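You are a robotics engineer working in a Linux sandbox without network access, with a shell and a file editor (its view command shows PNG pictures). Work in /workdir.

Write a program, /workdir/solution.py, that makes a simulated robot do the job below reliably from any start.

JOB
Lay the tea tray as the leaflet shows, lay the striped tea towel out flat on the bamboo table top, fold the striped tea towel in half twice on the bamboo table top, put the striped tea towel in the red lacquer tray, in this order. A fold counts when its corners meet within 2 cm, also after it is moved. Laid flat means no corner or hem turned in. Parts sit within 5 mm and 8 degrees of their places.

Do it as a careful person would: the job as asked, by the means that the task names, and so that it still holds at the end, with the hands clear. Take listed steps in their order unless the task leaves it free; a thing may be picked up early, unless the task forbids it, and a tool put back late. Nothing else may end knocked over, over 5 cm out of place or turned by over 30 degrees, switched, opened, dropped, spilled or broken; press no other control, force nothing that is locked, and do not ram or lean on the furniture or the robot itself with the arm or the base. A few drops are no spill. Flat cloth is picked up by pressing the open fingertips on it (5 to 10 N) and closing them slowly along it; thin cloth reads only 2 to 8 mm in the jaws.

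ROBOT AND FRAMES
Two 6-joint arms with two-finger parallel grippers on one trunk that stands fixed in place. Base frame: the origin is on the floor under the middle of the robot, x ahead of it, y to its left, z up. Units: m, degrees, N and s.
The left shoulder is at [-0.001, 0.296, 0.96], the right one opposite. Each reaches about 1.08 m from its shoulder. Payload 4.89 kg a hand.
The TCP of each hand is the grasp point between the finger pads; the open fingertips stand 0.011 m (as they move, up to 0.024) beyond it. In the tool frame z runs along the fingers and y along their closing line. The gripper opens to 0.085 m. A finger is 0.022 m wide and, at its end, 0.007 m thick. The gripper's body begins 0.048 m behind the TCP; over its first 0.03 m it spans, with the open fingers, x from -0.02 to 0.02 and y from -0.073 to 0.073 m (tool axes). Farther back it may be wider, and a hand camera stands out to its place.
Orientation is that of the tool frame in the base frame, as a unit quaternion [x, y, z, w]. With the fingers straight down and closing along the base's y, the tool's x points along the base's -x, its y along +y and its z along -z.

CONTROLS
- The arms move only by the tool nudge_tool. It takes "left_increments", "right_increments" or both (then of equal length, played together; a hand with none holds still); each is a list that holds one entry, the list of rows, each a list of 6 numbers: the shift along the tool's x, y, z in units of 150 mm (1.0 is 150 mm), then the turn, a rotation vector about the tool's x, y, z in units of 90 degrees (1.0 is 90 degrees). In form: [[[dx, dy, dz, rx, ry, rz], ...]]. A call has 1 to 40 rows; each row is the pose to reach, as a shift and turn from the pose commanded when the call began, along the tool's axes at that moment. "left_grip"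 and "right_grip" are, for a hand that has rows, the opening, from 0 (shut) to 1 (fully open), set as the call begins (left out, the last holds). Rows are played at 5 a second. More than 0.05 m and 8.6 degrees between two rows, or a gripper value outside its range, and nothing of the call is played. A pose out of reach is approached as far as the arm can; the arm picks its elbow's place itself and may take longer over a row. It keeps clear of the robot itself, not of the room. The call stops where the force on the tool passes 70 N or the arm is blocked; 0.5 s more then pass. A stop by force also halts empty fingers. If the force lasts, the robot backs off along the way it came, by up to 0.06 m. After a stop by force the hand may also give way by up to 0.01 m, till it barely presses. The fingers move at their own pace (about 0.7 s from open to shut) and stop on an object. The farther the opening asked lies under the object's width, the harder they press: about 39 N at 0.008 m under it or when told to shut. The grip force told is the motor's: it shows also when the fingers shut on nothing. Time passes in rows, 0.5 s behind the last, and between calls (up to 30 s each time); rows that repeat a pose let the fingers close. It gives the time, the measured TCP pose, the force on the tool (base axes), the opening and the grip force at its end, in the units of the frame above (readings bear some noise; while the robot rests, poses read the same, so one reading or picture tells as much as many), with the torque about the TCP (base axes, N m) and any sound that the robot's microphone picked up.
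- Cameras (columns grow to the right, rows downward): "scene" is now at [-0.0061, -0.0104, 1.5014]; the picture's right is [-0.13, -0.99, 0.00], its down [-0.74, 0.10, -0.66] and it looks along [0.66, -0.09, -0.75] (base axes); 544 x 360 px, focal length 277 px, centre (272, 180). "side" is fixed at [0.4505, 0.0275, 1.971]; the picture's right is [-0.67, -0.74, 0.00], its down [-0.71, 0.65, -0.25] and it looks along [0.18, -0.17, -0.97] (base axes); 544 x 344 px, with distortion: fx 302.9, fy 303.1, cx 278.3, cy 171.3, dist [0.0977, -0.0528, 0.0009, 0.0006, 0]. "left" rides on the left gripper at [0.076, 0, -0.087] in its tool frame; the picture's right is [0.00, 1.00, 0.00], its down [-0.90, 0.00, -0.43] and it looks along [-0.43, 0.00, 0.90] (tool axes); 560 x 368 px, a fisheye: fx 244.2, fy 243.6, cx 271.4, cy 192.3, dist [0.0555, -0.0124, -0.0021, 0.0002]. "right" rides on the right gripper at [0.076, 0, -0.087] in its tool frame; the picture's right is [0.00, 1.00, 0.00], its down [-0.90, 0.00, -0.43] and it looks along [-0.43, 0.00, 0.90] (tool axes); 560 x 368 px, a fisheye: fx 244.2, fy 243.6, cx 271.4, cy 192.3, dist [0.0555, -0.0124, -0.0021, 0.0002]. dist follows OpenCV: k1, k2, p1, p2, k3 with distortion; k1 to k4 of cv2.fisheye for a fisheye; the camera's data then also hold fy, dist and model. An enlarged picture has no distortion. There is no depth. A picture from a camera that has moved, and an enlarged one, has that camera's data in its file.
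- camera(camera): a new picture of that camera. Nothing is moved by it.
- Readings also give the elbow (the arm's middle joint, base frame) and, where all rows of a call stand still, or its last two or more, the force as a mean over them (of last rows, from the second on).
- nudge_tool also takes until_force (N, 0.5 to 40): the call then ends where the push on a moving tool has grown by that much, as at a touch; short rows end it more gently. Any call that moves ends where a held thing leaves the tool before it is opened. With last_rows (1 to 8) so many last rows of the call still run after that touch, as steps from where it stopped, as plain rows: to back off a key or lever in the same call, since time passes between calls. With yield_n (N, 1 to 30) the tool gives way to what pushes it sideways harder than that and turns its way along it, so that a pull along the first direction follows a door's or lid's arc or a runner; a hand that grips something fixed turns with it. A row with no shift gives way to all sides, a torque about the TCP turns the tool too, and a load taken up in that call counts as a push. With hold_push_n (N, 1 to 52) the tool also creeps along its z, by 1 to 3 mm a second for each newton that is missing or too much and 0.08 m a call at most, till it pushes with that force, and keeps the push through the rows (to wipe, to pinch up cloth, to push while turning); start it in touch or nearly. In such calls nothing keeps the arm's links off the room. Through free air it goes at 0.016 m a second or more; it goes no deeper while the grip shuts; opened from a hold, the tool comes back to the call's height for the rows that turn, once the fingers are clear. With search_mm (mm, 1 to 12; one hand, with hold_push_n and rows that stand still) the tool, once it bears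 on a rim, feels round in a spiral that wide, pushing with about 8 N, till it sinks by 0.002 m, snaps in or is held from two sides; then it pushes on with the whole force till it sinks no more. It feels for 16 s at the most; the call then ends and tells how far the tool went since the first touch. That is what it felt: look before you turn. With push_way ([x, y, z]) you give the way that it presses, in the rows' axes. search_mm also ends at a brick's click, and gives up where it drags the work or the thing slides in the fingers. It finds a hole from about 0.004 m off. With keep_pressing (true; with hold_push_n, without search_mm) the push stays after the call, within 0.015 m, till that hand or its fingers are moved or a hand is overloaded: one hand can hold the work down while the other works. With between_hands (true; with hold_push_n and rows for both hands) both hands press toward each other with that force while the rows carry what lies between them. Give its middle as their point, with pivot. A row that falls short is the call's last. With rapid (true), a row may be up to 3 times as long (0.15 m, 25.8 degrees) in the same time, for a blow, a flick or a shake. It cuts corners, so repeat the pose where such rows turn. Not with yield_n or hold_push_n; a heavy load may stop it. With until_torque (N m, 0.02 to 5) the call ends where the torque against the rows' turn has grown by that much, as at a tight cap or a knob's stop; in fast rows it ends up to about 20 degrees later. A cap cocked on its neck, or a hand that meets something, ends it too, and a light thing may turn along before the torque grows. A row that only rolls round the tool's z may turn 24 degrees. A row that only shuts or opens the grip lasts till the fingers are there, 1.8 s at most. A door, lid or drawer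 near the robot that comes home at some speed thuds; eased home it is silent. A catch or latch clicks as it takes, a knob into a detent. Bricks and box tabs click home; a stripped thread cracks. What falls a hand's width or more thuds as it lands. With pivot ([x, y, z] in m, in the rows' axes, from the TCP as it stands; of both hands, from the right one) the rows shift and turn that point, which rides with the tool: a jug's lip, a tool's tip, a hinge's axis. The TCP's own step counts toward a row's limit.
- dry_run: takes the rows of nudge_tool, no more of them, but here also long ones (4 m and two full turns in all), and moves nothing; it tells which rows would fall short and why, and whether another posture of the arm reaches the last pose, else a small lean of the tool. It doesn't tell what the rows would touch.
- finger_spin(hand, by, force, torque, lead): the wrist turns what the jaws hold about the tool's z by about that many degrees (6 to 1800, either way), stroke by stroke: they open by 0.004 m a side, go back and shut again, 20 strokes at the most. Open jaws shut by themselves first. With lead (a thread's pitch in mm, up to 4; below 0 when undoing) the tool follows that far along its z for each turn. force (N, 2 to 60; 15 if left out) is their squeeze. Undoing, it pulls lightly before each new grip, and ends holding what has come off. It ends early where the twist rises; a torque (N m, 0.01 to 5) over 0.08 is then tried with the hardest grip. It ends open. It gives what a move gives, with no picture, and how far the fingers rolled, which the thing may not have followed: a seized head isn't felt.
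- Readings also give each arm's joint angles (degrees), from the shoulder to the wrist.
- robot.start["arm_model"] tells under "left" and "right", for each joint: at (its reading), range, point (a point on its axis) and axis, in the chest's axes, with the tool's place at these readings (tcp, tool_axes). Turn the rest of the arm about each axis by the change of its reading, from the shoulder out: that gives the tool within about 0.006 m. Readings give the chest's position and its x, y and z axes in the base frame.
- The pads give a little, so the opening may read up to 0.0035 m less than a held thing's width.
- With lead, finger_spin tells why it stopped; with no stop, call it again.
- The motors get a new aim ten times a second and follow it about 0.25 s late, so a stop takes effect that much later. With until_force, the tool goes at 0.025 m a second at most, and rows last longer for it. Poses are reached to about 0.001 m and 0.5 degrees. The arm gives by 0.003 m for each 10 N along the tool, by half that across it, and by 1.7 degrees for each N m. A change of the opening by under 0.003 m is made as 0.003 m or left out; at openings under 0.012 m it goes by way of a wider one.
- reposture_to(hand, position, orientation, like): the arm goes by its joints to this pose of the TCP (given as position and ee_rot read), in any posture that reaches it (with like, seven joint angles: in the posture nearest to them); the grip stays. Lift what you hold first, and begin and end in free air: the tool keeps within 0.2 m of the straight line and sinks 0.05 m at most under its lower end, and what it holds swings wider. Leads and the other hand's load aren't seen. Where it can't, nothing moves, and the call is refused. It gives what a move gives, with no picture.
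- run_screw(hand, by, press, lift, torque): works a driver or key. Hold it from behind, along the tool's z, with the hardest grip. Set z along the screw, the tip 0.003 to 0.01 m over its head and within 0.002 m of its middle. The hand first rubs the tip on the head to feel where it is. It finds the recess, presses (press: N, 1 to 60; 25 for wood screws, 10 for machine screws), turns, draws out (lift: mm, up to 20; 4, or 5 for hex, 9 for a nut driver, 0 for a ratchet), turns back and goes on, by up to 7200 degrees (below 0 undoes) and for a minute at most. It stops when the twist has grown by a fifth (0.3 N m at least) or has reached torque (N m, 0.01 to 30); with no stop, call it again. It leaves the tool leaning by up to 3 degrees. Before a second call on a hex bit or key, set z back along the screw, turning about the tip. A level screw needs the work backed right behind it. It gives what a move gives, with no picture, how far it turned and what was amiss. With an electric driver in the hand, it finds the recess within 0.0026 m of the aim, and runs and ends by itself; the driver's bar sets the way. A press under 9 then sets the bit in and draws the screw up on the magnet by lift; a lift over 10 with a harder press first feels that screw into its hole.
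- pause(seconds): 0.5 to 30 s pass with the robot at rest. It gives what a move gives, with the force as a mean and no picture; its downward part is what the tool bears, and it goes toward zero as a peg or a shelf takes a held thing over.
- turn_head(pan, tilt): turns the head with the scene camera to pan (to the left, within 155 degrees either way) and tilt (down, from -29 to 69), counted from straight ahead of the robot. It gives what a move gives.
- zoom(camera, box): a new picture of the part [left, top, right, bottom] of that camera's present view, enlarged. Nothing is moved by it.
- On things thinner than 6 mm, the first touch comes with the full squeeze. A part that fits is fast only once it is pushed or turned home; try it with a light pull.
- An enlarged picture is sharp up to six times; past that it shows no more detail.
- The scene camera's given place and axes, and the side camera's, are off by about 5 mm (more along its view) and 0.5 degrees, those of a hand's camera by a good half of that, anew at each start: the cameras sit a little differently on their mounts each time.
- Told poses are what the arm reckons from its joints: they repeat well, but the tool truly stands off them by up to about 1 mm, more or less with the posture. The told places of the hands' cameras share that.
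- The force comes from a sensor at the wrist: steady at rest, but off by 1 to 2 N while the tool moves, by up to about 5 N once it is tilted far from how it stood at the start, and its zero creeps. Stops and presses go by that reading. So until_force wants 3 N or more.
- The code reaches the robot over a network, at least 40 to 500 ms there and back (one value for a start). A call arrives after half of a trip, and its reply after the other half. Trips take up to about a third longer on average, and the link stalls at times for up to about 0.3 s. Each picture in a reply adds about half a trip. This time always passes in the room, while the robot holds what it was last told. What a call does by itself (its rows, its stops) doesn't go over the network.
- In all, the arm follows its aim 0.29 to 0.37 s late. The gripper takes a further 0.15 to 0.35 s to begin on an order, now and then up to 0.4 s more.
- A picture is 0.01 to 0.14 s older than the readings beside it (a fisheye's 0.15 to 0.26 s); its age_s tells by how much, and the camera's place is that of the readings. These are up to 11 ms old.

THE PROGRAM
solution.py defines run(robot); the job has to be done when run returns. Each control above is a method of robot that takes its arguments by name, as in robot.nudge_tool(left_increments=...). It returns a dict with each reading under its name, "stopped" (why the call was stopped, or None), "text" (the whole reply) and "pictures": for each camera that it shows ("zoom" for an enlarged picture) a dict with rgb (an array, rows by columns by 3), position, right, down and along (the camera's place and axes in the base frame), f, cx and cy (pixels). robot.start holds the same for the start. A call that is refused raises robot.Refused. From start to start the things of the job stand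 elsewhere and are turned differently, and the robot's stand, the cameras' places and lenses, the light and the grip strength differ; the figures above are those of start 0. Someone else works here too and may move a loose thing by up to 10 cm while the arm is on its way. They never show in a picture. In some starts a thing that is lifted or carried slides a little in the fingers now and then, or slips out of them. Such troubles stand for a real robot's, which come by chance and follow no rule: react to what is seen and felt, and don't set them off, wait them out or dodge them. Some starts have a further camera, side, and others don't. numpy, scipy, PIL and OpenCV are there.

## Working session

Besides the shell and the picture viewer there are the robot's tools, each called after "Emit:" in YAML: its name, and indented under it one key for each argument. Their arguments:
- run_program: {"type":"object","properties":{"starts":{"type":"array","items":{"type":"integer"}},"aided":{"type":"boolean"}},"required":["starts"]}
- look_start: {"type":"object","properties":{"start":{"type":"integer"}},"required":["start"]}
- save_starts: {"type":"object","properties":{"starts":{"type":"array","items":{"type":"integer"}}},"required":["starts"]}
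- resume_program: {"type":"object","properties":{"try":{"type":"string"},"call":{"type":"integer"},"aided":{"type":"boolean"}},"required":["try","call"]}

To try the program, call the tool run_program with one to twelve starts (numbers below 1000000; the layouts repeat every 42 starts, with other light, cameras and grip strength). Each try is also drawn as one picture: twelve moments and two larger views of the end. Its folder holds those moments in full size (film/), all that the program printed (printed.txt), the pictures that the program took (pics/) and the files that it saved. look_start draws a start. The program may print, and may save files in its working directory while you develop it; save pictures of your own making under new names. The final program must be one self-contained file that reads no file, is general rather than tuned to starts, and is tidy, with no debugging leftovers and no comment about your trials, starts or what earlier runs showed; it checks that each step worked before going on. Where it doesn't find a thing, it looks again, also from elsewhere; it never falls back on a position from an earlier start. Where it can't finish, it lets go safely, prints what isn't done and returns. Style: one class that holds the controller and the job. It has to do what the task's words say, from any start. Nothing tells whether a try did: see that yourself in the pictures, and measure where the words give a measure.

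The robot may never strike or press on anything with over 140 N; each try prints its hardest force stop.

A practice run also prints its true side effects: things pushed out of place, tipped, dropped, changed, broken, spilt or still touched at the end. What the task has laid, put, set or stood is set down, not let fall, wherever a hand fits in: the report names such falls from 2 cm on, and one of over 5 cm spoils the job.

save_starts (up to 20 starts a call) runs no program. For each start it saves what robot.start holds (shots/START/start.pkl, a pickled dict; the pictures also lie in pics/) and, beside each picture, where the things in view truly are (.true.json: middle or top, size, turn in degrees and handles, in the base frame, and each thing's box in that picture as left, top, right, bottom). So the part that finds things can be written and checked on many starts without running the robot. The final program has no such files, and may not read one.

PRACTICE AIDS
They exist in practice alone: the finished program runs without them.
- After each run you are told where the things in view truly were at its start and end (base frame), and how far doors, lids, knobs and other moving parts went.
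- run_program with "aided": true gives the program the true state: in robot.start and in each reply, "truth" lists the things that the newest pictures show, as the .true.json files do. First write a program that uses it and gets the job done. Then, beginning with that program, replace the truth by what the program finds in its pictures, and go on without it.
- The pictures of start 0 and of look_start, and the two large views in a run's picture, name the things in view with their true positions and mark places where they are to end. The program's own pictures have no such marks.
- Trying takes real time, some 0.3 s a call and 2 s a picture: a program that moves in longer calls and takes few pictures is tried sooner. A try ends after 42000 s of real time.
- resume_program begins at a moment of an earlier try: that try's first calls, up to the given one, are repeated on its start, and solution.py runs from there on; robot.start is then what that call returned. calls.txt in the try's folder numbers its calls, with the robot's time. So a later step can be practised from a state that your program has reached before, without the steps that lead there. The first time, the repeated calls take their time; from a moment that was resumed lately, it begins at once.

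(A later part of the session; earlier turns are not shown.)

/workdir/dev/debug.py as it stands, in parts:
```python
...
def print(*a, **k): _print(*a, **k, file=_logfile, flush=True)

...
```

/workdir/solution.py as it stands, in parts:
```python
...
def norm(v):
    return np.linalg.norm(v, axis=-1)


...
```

Emit:
run_program:
  starts: [32,33,34,35,36,37,38,39,40,41]

```text
start 32: the program ran to its end; ended at 1043 s after 432 calls; force stops 0; side effects: none; picture: runs/080_start32/film.png
truly, at the start (base frame, m): clay teapot middle [0.561, -0.144, 0.767], turned -20.0 degrees; teapot lid middle [0.525, -0.487, 0.754], turned 175.0 degrees; small tea cup middle [0.62, -0.346, 0.756], turned -82.0 degrees; small tea cup middle [0.499, -0.389, 0.756], turned -14.0 degrees; small tea cup middle [0.525, -0.309, 0.756], turned -14.0 degrees; striped tea towel middle [0.676, -0.13, 0.762], its own corners [[0.661, -0.02, 0.741], [0.639, -0.139, 0.741], [0.7, -0.256, 0.742], [0.699, -0.058, 0.755]], 22% lying open; bamboo table top top [0.784, -0.12, 0.74], turned -90.0 degrees; towel tray top [0.615, 0.191, 0.744], turned -93.0 degrees; red lacquer tray middle [0.615, 0.191, 0.749], turned -93.0 degrees; tea tray middle [0.734, -0.435, 0.751], turned -90.0 degrees
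truly, at the end (base frame, m): clay teapot middle [0.735, -0.492, 0.785], turned -90.0 degrees; teapot lid middle [0.735, -0.492, 0.82], turned 174.0 degrees; small tea cup middle [0.759, -0.387, 0.774], turned -82.0 degrees; small tea cup middle [0.699, -0.419, 0.774], turned -15.0 degrees; small tea cup middle [0.7, -0.355, 0.774], turned -13.0 degrees; striped tea towel middle [0.617, 0.195, 0.748], its own corners [[0.699, 0.267, 0.746], [0.69, 0.272, 0.745], [0.69, 0.279, 0.75], [0.691, 0.277, 0.746]], 27% lying open; bamboo table top top [0.784, -0.12, 0.74], turned -90.0 degrees; towel tray top [0.615, 0.191, 0.744], turned -93.0 degrees; red lacquer tray middle [0.615, 0.191, 0.749], turned -93.0 degrees; tea tray middle [0.734, -0.435, 0.751], turned -90.0 degrees
Taking the towel anew: the fold came out uneven.

start 33: the program ran to its end; ended at 712 s after 293 calls; force stops 1, the hardest at 81 N; side effects: none; picture: runs/080_start33/film.png
truly, at the start (base frame, m): clay teapot middle [0.575, -0.417, 0.767], turned -96.0 degrees; teapot lid middle [0.528, -0.527, 0.754], turned -13.0 degrees; small tea cup middle [0.513, -0.237, 0.756], turned 57.0 degrees; small tea cup middle [0.489, -0.426, 0.756], turned -74.0 degrees; small tea cup middle [0.483, -0.349, 0.756], turned 67.0 degrees; striped tea towel middle [0.67, -0.127, 0.762], its own corners [[0.662, -0.013, 0.741], [0.631, -0.125, 0.742], [0.685, -0.248, 0.741], [0.766, -0.053, 0.768]], 22% lying open; bamboo table top top [0.784, -0.12, 0.74], turned -90.0 degrees; towel tray top [0.705, 0.169, 0.744], turned -99.0 degrees; red lacquer tray middle [0.705, 0.169, 0.749], turned -99.0 degrees
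truly, at the end (base frame, m): clay teapot middle [0.735, -0.495, 0.785], turned -90.0 degrees; teapot lid middle [0.734, -0.495, 0.82], turned -13.0 degrees; small tea cup middle [0.702, -0.355, 0.774], turned 57.0 degrees; small tea cup middle [0.759, -0.387, 0.774], turned -73.0 degrees; small tea cup middle [0.699, -0.42, 0.774], turned 64.0 degrees; striped tea towel middle [0.702, 0.178, 0.748], its own corners [[0.788, 0.242, 0.745], [0.778, 0.246, 0.748], [0.79, 0.248, 0.749], [0.783, 0.251, 0.75]], 26% lying open; bamboo table top top [0.784, -0.12, 0.74], turned -90.0 degrees; towel tray top [0.705, 0.169, 0.744], turned -99.0 degrees; tea tray middle [0.734, -0.435, 0.751], turned -90.0 degrees; red lacquer tray middle [0.705, 0.169, 0.749], turned -99.0 degrees

start 34: the program ran to its end; ended at 846 s after 346 calls; force stops 0; side effects: none; picture: runs/080_start34/film.png
truly, at the start (base frame, m): clay teapot middle [0.658, -0.483, 0.767], turned -90.0 degrees; teapot lid middle [0.69, -0.261, 0.754], turned 7.0 degrees; small tea cup middle [0.559, -0.469, 0.756], turned 42.0 degrees; small tea cup middle [0.528, -0.261, 0.756], turned 102.0 degrees; small tea cup middle [0.658, -0.348, 0.756], turned -116.0 degrees; striped tea towel middle [0.752, -0.125, 0.761], its own corners [[0.723, -0.017, 0.741], [0.718, -0.14, 0.742], [0.793, -0.228, 0.741], [0.791, -0.069, 0.772]], 21% lying open; bamboo table top top [0.834, -0.12, 0.74], turned -90.0 degrees; towel tray top [0.691, 0.179, 0.744], turned -90.0 degrees; red lacquer tray middle [0.691, 0.179, 0.749], turned -90.0 degrees; tea tray middle [0.784, -0.435, 0.751], turned -90.0 degrees
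truly, at the end (base frame, m): clay teapot middle [0.785, -0.496, 0.785], turned -90.0 degrees; teapot lid middle [0.783, -0.497, 0.82], turned 6.0 degrees; small tea cup middle [0.749, -0.419, 0.774], turned 72.0 degrees; small tea cup middle [0.752, -0.358, 0.774], turned 102.0 degrees; small tea cup middle [0.81, -0.389, 0.774], turned -117.0 degrees; striped tea towel middle [0.692, 0.183, 0.749], its own corners [[0.764, 0.266, 0.752], [0.765, 0.266, 0.75], [0.763, 0.265, 0.748], [0.757, 0.263, 0.745]], 26% lying open; bamboo table top top [0.834, -0.12, 0.74], turned -90.0 degrees; towel tray top [0.691, 0.179, 0.744], turned -90.0 degrees; red lacquer tray middle [0.691, 0.179, 0.749], turned -90.0 degrees; tea tray middle [0.784, -0.435, 0.751], turned -90.0 degrees
Taking the towel anew: the fingers got no hold of the towel.

start 35: the program ran to its end; ended at 701 s after 268 calls; force stops 0; side effects: none; picture: runs/080_start35/film.png
truly, at the start (base frame, m): clay teapot middle [0.555, -0.558, 0.767], turned -98.0 degrees; teapot lid middle [0.456, -0.558, 0.754], turned 29.0 degrees; small tea cup middle [0.462, -0.442, 0.756], turned 177.0 degrees; small tea cup middle [0.481, -0.35, 0.756], turned -142.0 degrees; small tea cup middle [0.565, -0.439, 0.756], turned 72.0 degrees; striped tea towel middle [0.678, -0.228, 0.761], its own corners [[0.67, -0.105, 0.741], [0.637, -0.212, 0.742], [0.613, -0.337, 0.741], [0.743, -0.163, 0.762]], 21% lying open; bamboo table top top [0.734, -0.17, 0.74], turned -90.0 degrees; towel tray top [0.705, 0.152, 0.744], turned -83.0 degrees; red lacquer tray middle [0.705, 0.152, 0.749], turned -83.0 degrees; tea tray middle [0.684, -0.485, 0.751], turned -90.0 degrees
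truly, at the end (base frame, m): clay teapot middle [0.683, -0.544, 0.785], turned -91.0 degrees; teapot lid middle [0.682, -0.542, 0.82], turned 29.0 degrees; small tea cup middle [0.65, -0.468, 0.774], turned 178.0 degrees; small tea cup middle [0.65, -0.405, 0.774], turned -141.0 degrees; small tea cup middle [0.709, -0.436, 0.774], turned 72.0 degrees; striped tea towel middle [0.713, 0.149, 0.748], its own corners [[0.766, 0.242, 0.745], [0.765, 0.244, 0.752], [0.767, 0.247, 0.755], [0.761, 0.245, 0.755]], 26% lying open; bamboo table top top [0.734, -0.17, 0.74], turned -90.0 degrees; towel tray top [0.705, 0.152, 0.744], turned -83.0 degrees; tea tray middle [0.684, -0.485, 0.751], turned -90.0 degrees; red lacquer tray middle [0.705, 0.152, 0.749], turned -83.0 degrees

start 36: the program ran to its end; ended at 833 s after 292 calls; force stops 0; side effects: none; picture: runs/080_start36/film.png
truly, at the start (base frame, m): clay teapot middle [0.606, -0.445, 0.767], turned -86.0 degrees; teapot lid middle [0.52, -0.474, 0.754], turned -17.0 degrees; small tea cup middle [0.612, -0.247, 0.756], turned -32.0 degrees; small tea cup middle [0.49, -0.252, 0.756], turned 13.0 degrees; small tea cup middle [0.485, -0.341, 0.756], turned 14.0 degrees; striped tea towel middle [0.719, -0.082, 0.76], its own corners [[0.685, 0.032, 0.741], [0.681, -0.092, 0.741], [0.76, -0.182, 0.741], [0.805, 0.017, 0.767]], 22% lying open; bamboo table top top [0.784, -0.12, 0.74], turned -90.0 degrees; towel tray top [0.628, 0.188, 0.744], turned -110.0 degrees; red lacquer tray middle [0.628, 0.188, 0.749], turned -110.0 degrees; tea tray middle [0.734, -0.435, 0.751], turned -90.0 degrees
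truly, at the end (base frame, m): clay teapot middle [0.735, -0.494, 0.785], turned -91.0 degrees; teapot lid middle [0.734, -0.494, 0.82], turned -17.0 degrees; small tea cup middle [0.76, -0.387, 0.774], turned -26.0 degrees; small tea cup middle [0.701, -0.355, 0.774], turned 14.0 degrees; small tea cup middle [0.702, -0.418, 0.774], turned 14.0 degrees; striped tea towel middle [0.627, 0.194, 0.748], its own corners [[0.726, 0.247, 0.75], [0.72, 0.248, 0.757], [0.72, 0.244, 0.745], [0.718, 0.246, 0.748]], 27% lying open; bamboo table top top [0.784, -0.12, 0.74], turned -90.0 degrees; towel tray top [0.628, 0.188, 0.744], turned -110.0 degrees; red lacquer tray middle [0.628, 0.188, 0.749], turned -110.0 degrees; tea tray middle [0.734, -0.435, 0.751], turned -90.0 degrees

start 37: the program ran to its end; ended at 752 s after 286 calls; force stops 0; side effects: none; picture: runs/080_start37/film.png
truly, at the start (base frame, m): clay teapot middle [0.692, -0.479, 0.767], turned -113.0 degrees; teapot lid middle [0.561, -0.497, 0.754], turned -40.0 degrees; small tea cup middle [0.702, -0.232, 0.756], turned 122.0 degrees; small tea cup middle [0.601, -0.258, 0.756], turned 85.0 degrees; small tea cup middle [0.695, -0.359, 0.756], turned -138.0 degrees; striped tea towel middle [0.852, -0.058, 0.76], its own corners [[0.891, 0.042, 0.741], [0.811, -0.048, 0.741], [0.823, -0.17, 0.741], [0.969, -0.01, 0.768]], 23% lying open; bamboo table top top [0.884, -0.12, 0.74], turned -90.0 degrees; towel tray top [0.825, 0.224, 0.744], turned -89.0 degrees
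truly, at the end (base frame, m): clay teapot middle [0.835, -0.493, 0.785], turned -90.0 degrees; teapot lid middle [0.836, -0.494, 0.82], turned -40.0 degrees; small tea cup middle [0.8, -0.42, 0.774], turned 122.0 degrees; small tea cup middle [0.801, -0.357, 0.774], turned 84.0 degrees; small tea cup middle [0.861, -0.388, 0.774], turned -138.0 degrees; striped tea towel middle [0.832, 0.225, 0.748], its own corners [[0.892, 0.313, 0.745], [0.889, 0.315, 0.747], [0.9, 0.313, 0.747], [0.895, 0.312, 0.751]], 26% lying open; bamboo table top top [0.884, -0.12, 0.74], turned -90.0 degrees; towel tray top [0.825, 0.224, 0.744], turned -89.0 degrees; tea tray middle [0.834, -0.435, 0.751], turned -90.0 degrees; red lacquer tray middle [0.825, 0.224, 0.749], turned -89.0 degrees

start 38: the program ran to its end; ended at 1472 s after 518 calls; force stops 0; side effects: none; picture: runs/080_start38/film.png
truly, at the start (base frame, m): clay teapot middle [0.611, -0.605, 0.767], turned -79.0 degrees; teapot lid middle [0.561, -0.382, 0.754], turned -47.0 degrees; small tea cup middle [0.536, -0.489, 0.756], turned -35.0 degrees; small tea cup middle [0.669, -0.277, 0.756], turned 1.0 degrees; small tea cup middle [0.692, -0.356, 0.756], turned -59.0 degrees; striped tea towel middle [0.777, -0.16, 0.759], its own corners [[0.741, -0.055, 0.741], [0.746, -0.173, 0.741], [0.816, -0.263, 0.741], [0.877, -0.08, 0.753]], 23% lying open; bamboo table top top [0.834, -0.22, 0.74], turned -90.0 degrees; towel tray top [0.699, 0.106, 0.744], turned -81.0 degrees; tea tray middle [0.784, -0.535, 0.751], turned -90.0 degrees; red lacquer tray middle [0.699, 0.106, 0.749], turned -81.0 degrees
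truly, at the end (base frame, m): clay teapot middle [0.783, -0.594, 0.785], turned -90.0 degrees; teapot lid middle [0.781, -0.594, 0.82], turned -46.0 degrees; small tea cup middle [0.749, -0.518, 0.774], turned -35.0 degrees; small tea cup middle [0.75, -0.456, 0.774], turned 1.0 degrees; small tea cup middle [0.81, -0.486, 0.774], turned -59.0 degrees; striped tea towel middle [0.705, 0.109, 0.748], its own corners [[0.756, 0.205, 0.749], [0.753, 0.203, 0.747], [0.752, 0.206, 0.758], [0.754, 0.206, 0.749]], 26% lying open; bamboo table top top [0.834, -0.22, 0.74], turned -90.0 degrees; towel tray top [0.699, 0.106, 0.744], turned -81.0 degrees; red lacquer tray middle [0.699, 0.106, 0.749], turned -81.0 degrees; tea tray middle [0.784, -0.535, 0.751], turned -90.0 degrees
Taking the towel anew: the towel has left the fingers.

start 39: the program ran to its end; ended at 688 s after 273 calls; force stops 0; side effects: none; picture: runs/080_start39/film.png
truly, at the start (base frame, m): clay teapot middle [0.581, -0.488, 0.767], turned -89.0 degrees; teapot lid middle [0.605, -0.358, 0.754], turned -28.0 degrees; small tea cup middle [0.491, -0.485, 0.756], turned -74.0 degrees; small tea cup middle [0.611, -0.261, 0.756], turned -79.0 degrees; small tea cup middle [0.518, -0.335, 0.756], turned -84.0 degrees; striped tea towel middle [0.715, -0.18, 0.759], its own corners [[0.722, -0.057, 0.741], [0.677, -0.17, 0.741], [0.723, -0.294, 0.741], [0.835, -0.11, 0.741]], 30% lying open; bamboo table top top [0.784, -0.12, 0.74], turned -90.0 degrees; towel tray top [0.622, 0.151, 0.744], turned -84.0 degrees; red lacquer tray middle [0.622, 0.151, 0.749], turned -84.0 degrees; tea tray middle [0.734, -0.435, 0.751], turned -90.0 degrees
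truly, at the end (base frame, m): clay teapot middle [0.735, -0.495, 0.785], turned -91.0 degrees; teapot lid middle [0.736, -0.494, 0.82], turned -28.0 degrees; small tea cup middle [0.702, -0.357, 0.774], turned -75.0 degrees; small tea cup middle [0.76, -0.388, 0.774], turned -79.0 degrees; small tea cup middle [0.701, -0.42, 0.774], turned -84.0 degrees; striped tea towel middle [0.628, 0.161, 0.748], its own corners [[0.688, 0.248, 0.745], [0.687, 0.25, 0.75], [0.691, 0.254, 0.752], [0.687, 0.253, 0.754]], 26% lying open; bamboo table top top [0.784, -0.12, 0.74], turned -90.0 degrees; towel tray top [0.622, 0.151, 0.744], turned -84.0 degrees; red lacquer tray middle [0.622, 0.151, 0.749], turned -84.0 degrees; tea tray middle [0.734, -0.435, 0.751], turned -90.0 degrees

start 40: the program ran to its end; ended at 1144 s after 388 calls; force stops 0; side effects: none; picture: runs/080_start40/film.png
truly, at the start (base frame, m): clay teapot middle [0.589, -0.463, 0.767], turned -87.0 degrees; teapot lid middle [0.503, -0.502, 0.754], turned 33.0 degrees; small tea cup middle [0.487, -0.35, 0.756], turned -94.0 degrees; small tea cup middle [0.531, -0.228, 0.756], turned -36.0 degrees; small tea cup middle [0.601, -0.339, 0.756], turned -35.0 degrees; striped tea towel middle [0.763, -0.116, 0.762], its own corners [[0.788, -0.002, 0.741], [0.73, -0.112, 0.741], [0.737, -0.232, 0.741], [0.808, -0.061, 0.756]], 22% lying open; towel tray top [0.612, 0.209, 0.744], turned -91.0 degrees; red lacquer tray middle [0.612, 0.209, 0.749], turned -91.0 degrees; tea tray middle [0.734, -0.435, 0.751], turned -90.0 degrees
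truly, at the end (base frame, m): clay teapot middle [0.735, -0.496, 0.785], turned -90.0 degrees; teapot lid middle [0.737, -0.496, 0.82], turned 32.0 degrees; small tea cup middle [0.7, -0.418, 0.774], turned -94.0 degrees; small tea cup middle [0.701, -0.354, 0.774], turned -36.0 degrees; small tea cup middle [0.76, -0.387, 0.774], turned -35.0 degrees; striped tea towel middle [0.614, 0.213, 0.749], its own corners [[0.685, 0.297, 0.756], [0.685, 0.296, 0.754], [0.691, 0.29, 0.746], [0.685, 0.289, 0.745]], 26% lying open; bamboo table top top [0.784, -0.12, 0.74], turned -90.0 degrees; towel tray top [0.612, 0.209, 0.744], turned -91.0 degrees; red lacquer tray middle [0.612, 0.209, 0.749], turned -91.0 degrees; tea tray middle [0.734, -0.435, 0.751], turned -90.0 degrees

start 41: the program ran to its end; ended at 668 s after 270 calls; force stops 0; side effects: none; picture: runs/080_start41/film.png
truly, at the start (base frame, m): clay teapot middle [0.598, -0.487, 0.767], turned -97.0 degrees; teapot lid middle [0.496, -0.498, 0.754], turned -162.0 degrees; small tea cup middle [0.5, -0.414, 0.756], turned -24.0 degrees; small tea cup middle [0.503, -0.223, 0.756], turned 54.0 degrees; small tea cup middle [0.622, -0.264, 0.756], turned 29.0 degrees; striped tea towel middle [0.651, -0.118, 0.762], its own corners [[0.641, -0.006, 0.741], [0.617, -0.126, 0.741], [0.66, -0.232, 0.741], [0.68, -0.058, 0.767]], 21% lying open; bamboo table top top [0.784, -0.12, 0.74], turned -90.0 degrees; towel tray top [0.688, 0.177, 0.744], turned -70.0 degrees; red lacquer tray middle [0.688, 0.177, 0.749], turned -70.0 degrees; tea tray middle [0.734, -0.435, 0.751], turned -90.0 degrees
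truly, at the end (base frame, m): clay teapot middle [0.733, -0.497, 0.785], turned -90.0 degrees; teapot lid middle [0.732, -0.497, 0.82], turned -163.0 degrees; small tea cup middle [0.699, -0.418, 0.774], turned -24.0 degrees; small tea cup middle [0.7, -0.355, 0.774], turned 54.0 degrees; small tea cup middle [0.759, -0.388, 0.774], turned 29.0 degrees; striped tea towel middle [0.687, 0.181, 0.748], its own corners [[0.726, 0.281, 0.745], [0.721, 0.28, 0.751], [0.723, 0.285, 0.754], [0.718, 0.283, 0.756]], 26% lying open; bamboo table top top [0.784, -0.12, 0.74], turned -90.0 degrees; towel tray top [0.688, 0.177, 0.744], turned -70.0 degrees; red lacquer tray middle [0.688, 0.177, 0.749], turned -70.0 degrees; tea tray middle [0.734, -0.435, 0.751], turned -90.0 degrees
```

```bash
cd /workdir; cmp solution.py solution_080.py && cmp solution.py runs/080_start32/solution.py && echo "solution.py is the file that ran"
python3 - <<'EOF'
import numpy as np
D={
32:([[0.699,0.267,0.746],[0.69,0.272,0.745],[0.69,0.279,0.75],[0.691,0.277,0.746]],(0.615,0.191,-93),(0.734,-0.435),(0.735,-0.492,-90),(0.735,-0.492),[(0.759,-0.387),(0.699,-0.419),(0.7,-0.355)]),
33:([[0.788,0.242,0.745],[0.778,0.246,0.748],[0.79,0.248,0.749],[0.783,0.251,0.75]],(0.705,0.169,-99),(0.734,-0.435),(0.735,-0.495,-90),(0.734,-0.495),[(0.702,-0.355),(0.759,-0.387),(0.699,-0.42)]),
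34:([[0.764,0.266,0.752],[0.765,0.266,0.75],[0.763,0.265,0.748],[0.757,0.263,0.745]],(0.691,0.179,-90),(0.784,-0.435),(0.785,-0.496,-90),(0.783,-0.497),[(0.749,-0.419),(0.752,-0.358),(0.81,-0.389)]),
35:([[0.766,0.242,0.745],[0.765,0.244,0.752],[0.767,0.247,0.755],[0.761,0.245,0.755]],(0.705,0.152,-83),(0.684,-0.485),(0.683,-0.544,-91),(0.682,-0.542),[(0.65,-0.468),(0.65,-0.405),(0.709,-0.436)]),
36:([[0.726,0.247,0.75],[0.72,0.248,0.757],[0.72,0.244,0.745],[0.718,0.246,0.748]],(0.628,0.188,-110),(0.734,-0.435),(0.735,-0.494,-91),(0.734,-0.494),[(0.76,-0.387),(0.701,-0.355),(0.702,-0.418)]),
37:([[0.892,0.313,0.745],[0.889,0.315,0.747],[0.9,0.313,0.747],[0.895,0.312,0.751]],(0.825,0.224,-89),(0.834,-0.435),(0.835,-0.493,-90),(0.836,-0.494),[(0.8,-0.42),(0.801,-0.357),(0.861,-0.388)]),
38:([[0.756,0.205,0.749],[0.753,0.203,0.747],[0.752,0.206,0.758],[0.754,0.206,0.749]],(0.699,0.106,-81),(0.784,-0.535),(0.783,-0.594,-90),(0.781,-0.594),[(0.749,-0.518),(0.75,-0.456),(0.81,-0.486)]),
39:([[0.688,0.248,0.745],[0.687,0.25,0.75],[0.691,0.254,0.752],[0.687,0.253,0.754]],(0.622,0.151,-84),(0.734,-0.435),(0.735,-0.495,-91),(0.736,-0.494),[(0.702,-0.357),(0.76,-0.388),(0.701,-0.42)]),
40:([[0.685,0.297,0.756],[0.685,0.296,0.754],[0.691,0.29,0.746],[0.685,0.289,0.745]],(0.612,0.209,-91),(0.734,-0.435),(0.735,-0.496,-90),(0.737,-0.496),[(0.7,-0.418),(0.701,-0.354),(0.76,-0.387)]),
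41:([[0.726,0.281,0.745],[0.721,0.28,0.751],[0.723,0.285,0.754],[0.718,0.283,0.756]],(0.688,0.177,-70),(0.734,-0.435),(0.733,-0.497,-90),(0.732,-0.497),[(0.699,-0.418),(0.7,-0.355),(0.759,-0.388)]),
}
R=np.array([(-0.0565,0.0),(0.0495,-0.026),(0.018,0.0335),(0.0805,0.0335)]); R=np.c_[-R[:,1],R[:,0]]
n=lambda v:np.linalg.norm(v,axis=-1)
for k,(C,red,tray,pot,lid,cups) in D.items():
    C=np.array(C); P=R+tray; a=np.radians(red[2]+90); loc=(C[:,:2]-red[:2])@np.array([[np.cos(a),-np.sin(a)],[np.sin(a),np.cos(a)]])
    print(k,'corners %.0f mm'%(1e3*n(C[:,None]-C).max()),'| inside tray by %.0f mm'%(1e3*(np.array([.1185,.1035])-abs(loc)).min()),'| pot %.1f mm %d deg'%(1e3*n(pot[:2]-P[0]),pot[2]+90),'lid %.1f (on pot %.1f)'%(1e3*n(lid-P[0]),1e3*n(np.subtract(lid,pot[:2]))),'cups',(1e3*n(np.array(cups)[:,None]-P[1:]).min(0)).round(1))
EOF
ls runs/080_start38 runs/080_start38/film; cat dev/pk.py
```

```text
solution.py is the file that ran
32 corners 16 mm | inside tray by 12 mm | pot 1.1 mm 0 deg lid 1.1 (on pot 0.0) cups [1.8 2.5 0.7]
33 corners 12 mm | inside tray by 10 mm | pot 3.6 mm 0 deg lid 3.5 (on pot 1.0) cups [1.8 3.4 1.6]
34 corners 10 mm | inside tray by 16 mm | pot 4.6 mm 0 deg lid 5.6 (on pot 2.2) cups [3.5 2.5 3.8]
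35 corners 12 mm | inside tray by 17 mm | pot 2.7 mm -1 deg lid 2.1 (on pot 2.2) cups [1.1 1.1 0.7]
36 corners 13 mm | inside tray by 15 mm | pot 2.7 mm -1 deg lid 2.5 (on pot 1.0) cups [1.5 1.8 0.7]
37 corners 11 mm | inside tray by 14 mm | pot 1.8 mm 0 deg lid 3.2 (on pot 1.4) cups [2.7 3.  2.5]
38 corners 11 mm | inside tray by 13 mm | pot 2.7 mm 0 deg lid 3.9 (on pot 2.0) cups [0.5 1.8 1.6]
39 corners 10 mm | inside tray by 8 mm | pot 3.6 mm -1 deg lid 3.2 (on pot 1.4) cups [2.5 3.  2.9]
40 corners 14 mm | inside tray by 14 mm | pot 4.6 mm 0 deg lid 5.4 (on pot 2.0) cups [1.5 1.1 0.7]
41 corners 14 mm | inside tray by 14 mm | pot 5.6 mm 0 deg lid 5.9 (on pot 1.0) cups [2.7 1.8 0.7]
runs/080_start38:
calls.txt
film
film.png
pics
printed.txt
solution.py

runs/080_start38/film:
00_0s.png
01_45s.png
02_103s.png
03_148s.png
04_219s.png
05_348s.png
06_488s.png
07_758s.png
08_890s.png
09_1042s.png
10_1287s.png
11_1472s.png
# usage: pk.py cols width RUN_START:lo-hi ...   (pictures of unaided runs)
exec(open('/workdir/dev/util.py').read())
a=sys.argv; w=int(a[2]); L=[]
for spec in a[3:]:
    r,g=spec.split(':'); lo,hi=map(int,(g.split('-')*2)[:2])
    L+=[f for f in sorted(glob.glob(f'/workdir/runs/{r.replace("_","_start")}/pics/*.png'),key=lambda f:int(f.split('/')[-1].split('_')[0])) if lo<=int(f.split('/')[-1].split('_')[0])<=hi and 'zoom' in f]
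def im(f):
    x=np.array(Image.open(f).convert('RGB')); return cv2.resize(x,(w,w*x.shape[0]//x.shape[1]),interpolation=cv2.INTER_AREA)
montage([im(f) for f in L],'view/m.jpg',int(a[1]),1,[f.split('start')[-1][:-9].replace('/pics','') for f in L])
```

View /workdir/runs/080_start41/film.png

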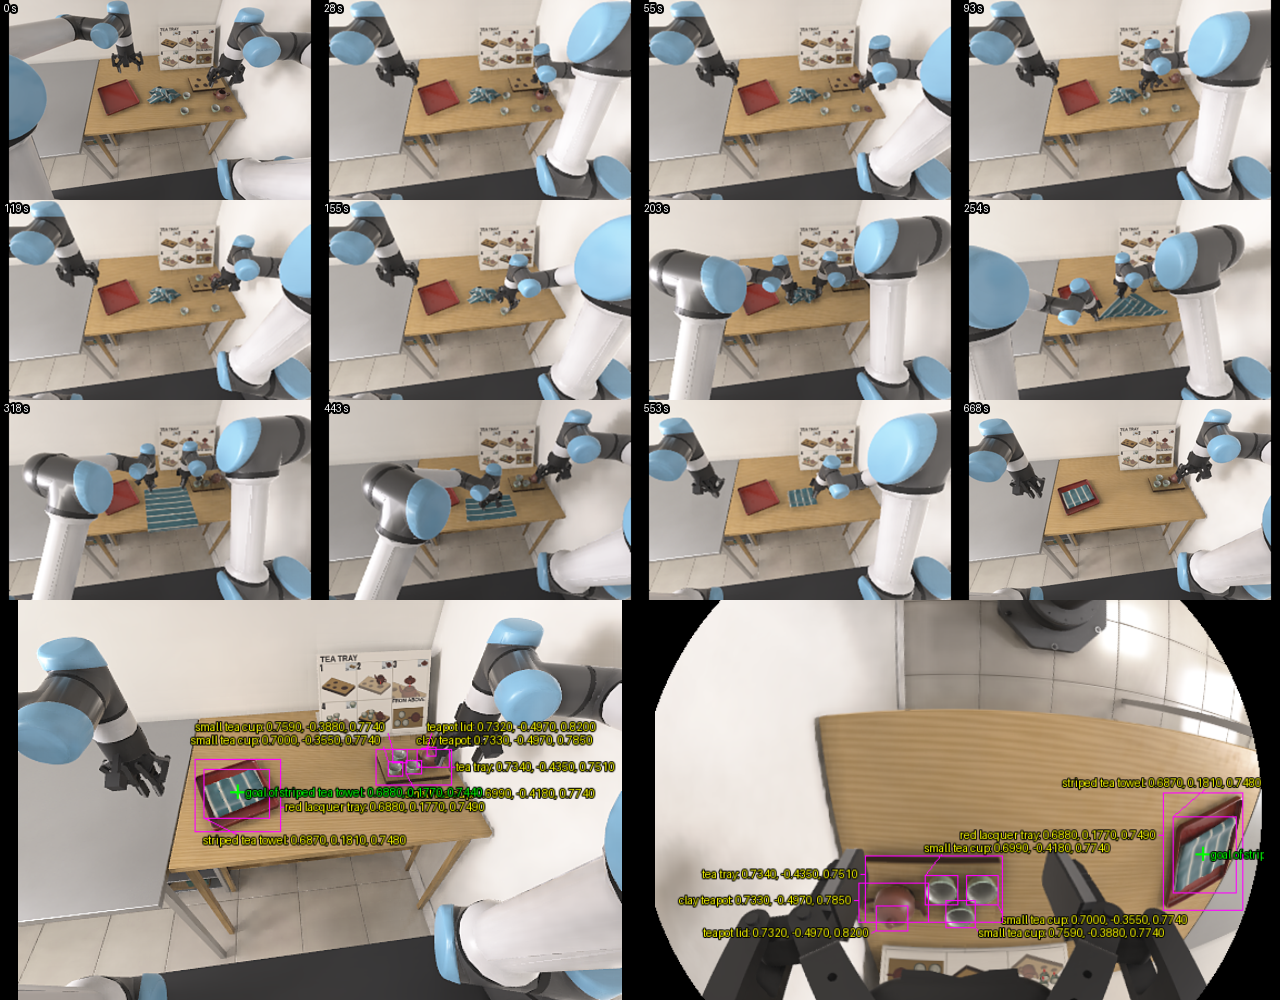

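```bash
cd /workdir; cmp solution.py solution_080.py && echo same; ls runs | tail -30; ls runs/080_start41; grep -n "RECESS" -r src/*.py | head -30
```

```text
same
074_start487
074_start489
074_start492
076_start489
077_start21
077_start483
078_start21
078_start483
079_start505
079_start506
079_start511
079_start513
079_start515
079_start516
079_start520
079_start521
079_start525
079_start529
079_start531
079_start534
080_start32
080_start33
080_start34
080_start35
080_start36
080_start37
080_start38
080_start39
080_start40
080_start41
calls.txt
film
film.png
pics
printed.txt
solution.py
src/00_head.py:25:TRAY_HALF, TRAY_TOP, RECESS_FLOOR = np.array([0.1125, 0.07]), 0.023, 0.018
src/00_head.py:26:RECESSES = np.array([(-0.0565, 0.0), (0.0495, -0.026), (0.018, 0.0335), (0.0805, 0.0335)])
src/00_head.py:27:RECESS_RADII = (0.0268, 0.0165, 0.0165, 0.0165)
src/00_head.py:44:PLACES = (("teapot", 0, RECESS_FLOOR), ("lid", 0, RECESS_FLOOR + LID_SEAT),
src/00_head.py:45:          ("cup", 1, RECESS_FLOOR), ("cup", 2, RECESS_FLOOR), ("cup", 3, RECESS_FLOOR))
src/25_teavision.py:25:    return on_tray(tray, RECESSES[recess], height)[0]
src/25_teavision.py:39:    large, small = (np.reshape(round_spots(dark, points, RECESS_RADII[cups], 0.6) + [
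src/25_teavision.py:40:        raised(pic, foot, RECESS_FLOOR) for kind, foot in parts if (kind == "cup") == cups], (-1, 3))[:, :2]
src/25_teavision.py:44:        middles = [s - p for s, p in zip((large, small, small, small), RECESSES @ rot(Z, angle)[:2, :2].T)]
src/25_teavision.py:57:        return np.ravel([(on_tray(v, RECESSES[i], 0)[0] - mark)[:2] for i, mark in marks.items()])
src/25_teavision.py:63:    return norm(on_tray(tray, RECESSES, 0) - on_tray(other, RECESSES, 0)).max()
src/25_teavision.py:69:             for p, r in zip(on_tray(tray, RECESSES, TRAY_TOP), RECESS_RADII)]
src/25_teavision.py:70:    return {i: ring[0] for i, ring in enumerate(rings) if ring and abs(ring[1] - RECESS_RADII[i]) < 0.0015}
src/25_teavision.py:80:        places = on_tray(tray + v[6:], RECESSES, TRAY_TOP)
src/50_tea.py:71:            sunk = raised(pic, foot, RECESS_FLOOR)
src/50_tea.py:72:            if norm(on_tray(self.tray, RECESSES, RECESS_FLOOR) - sunk).min() < 0.006:
```

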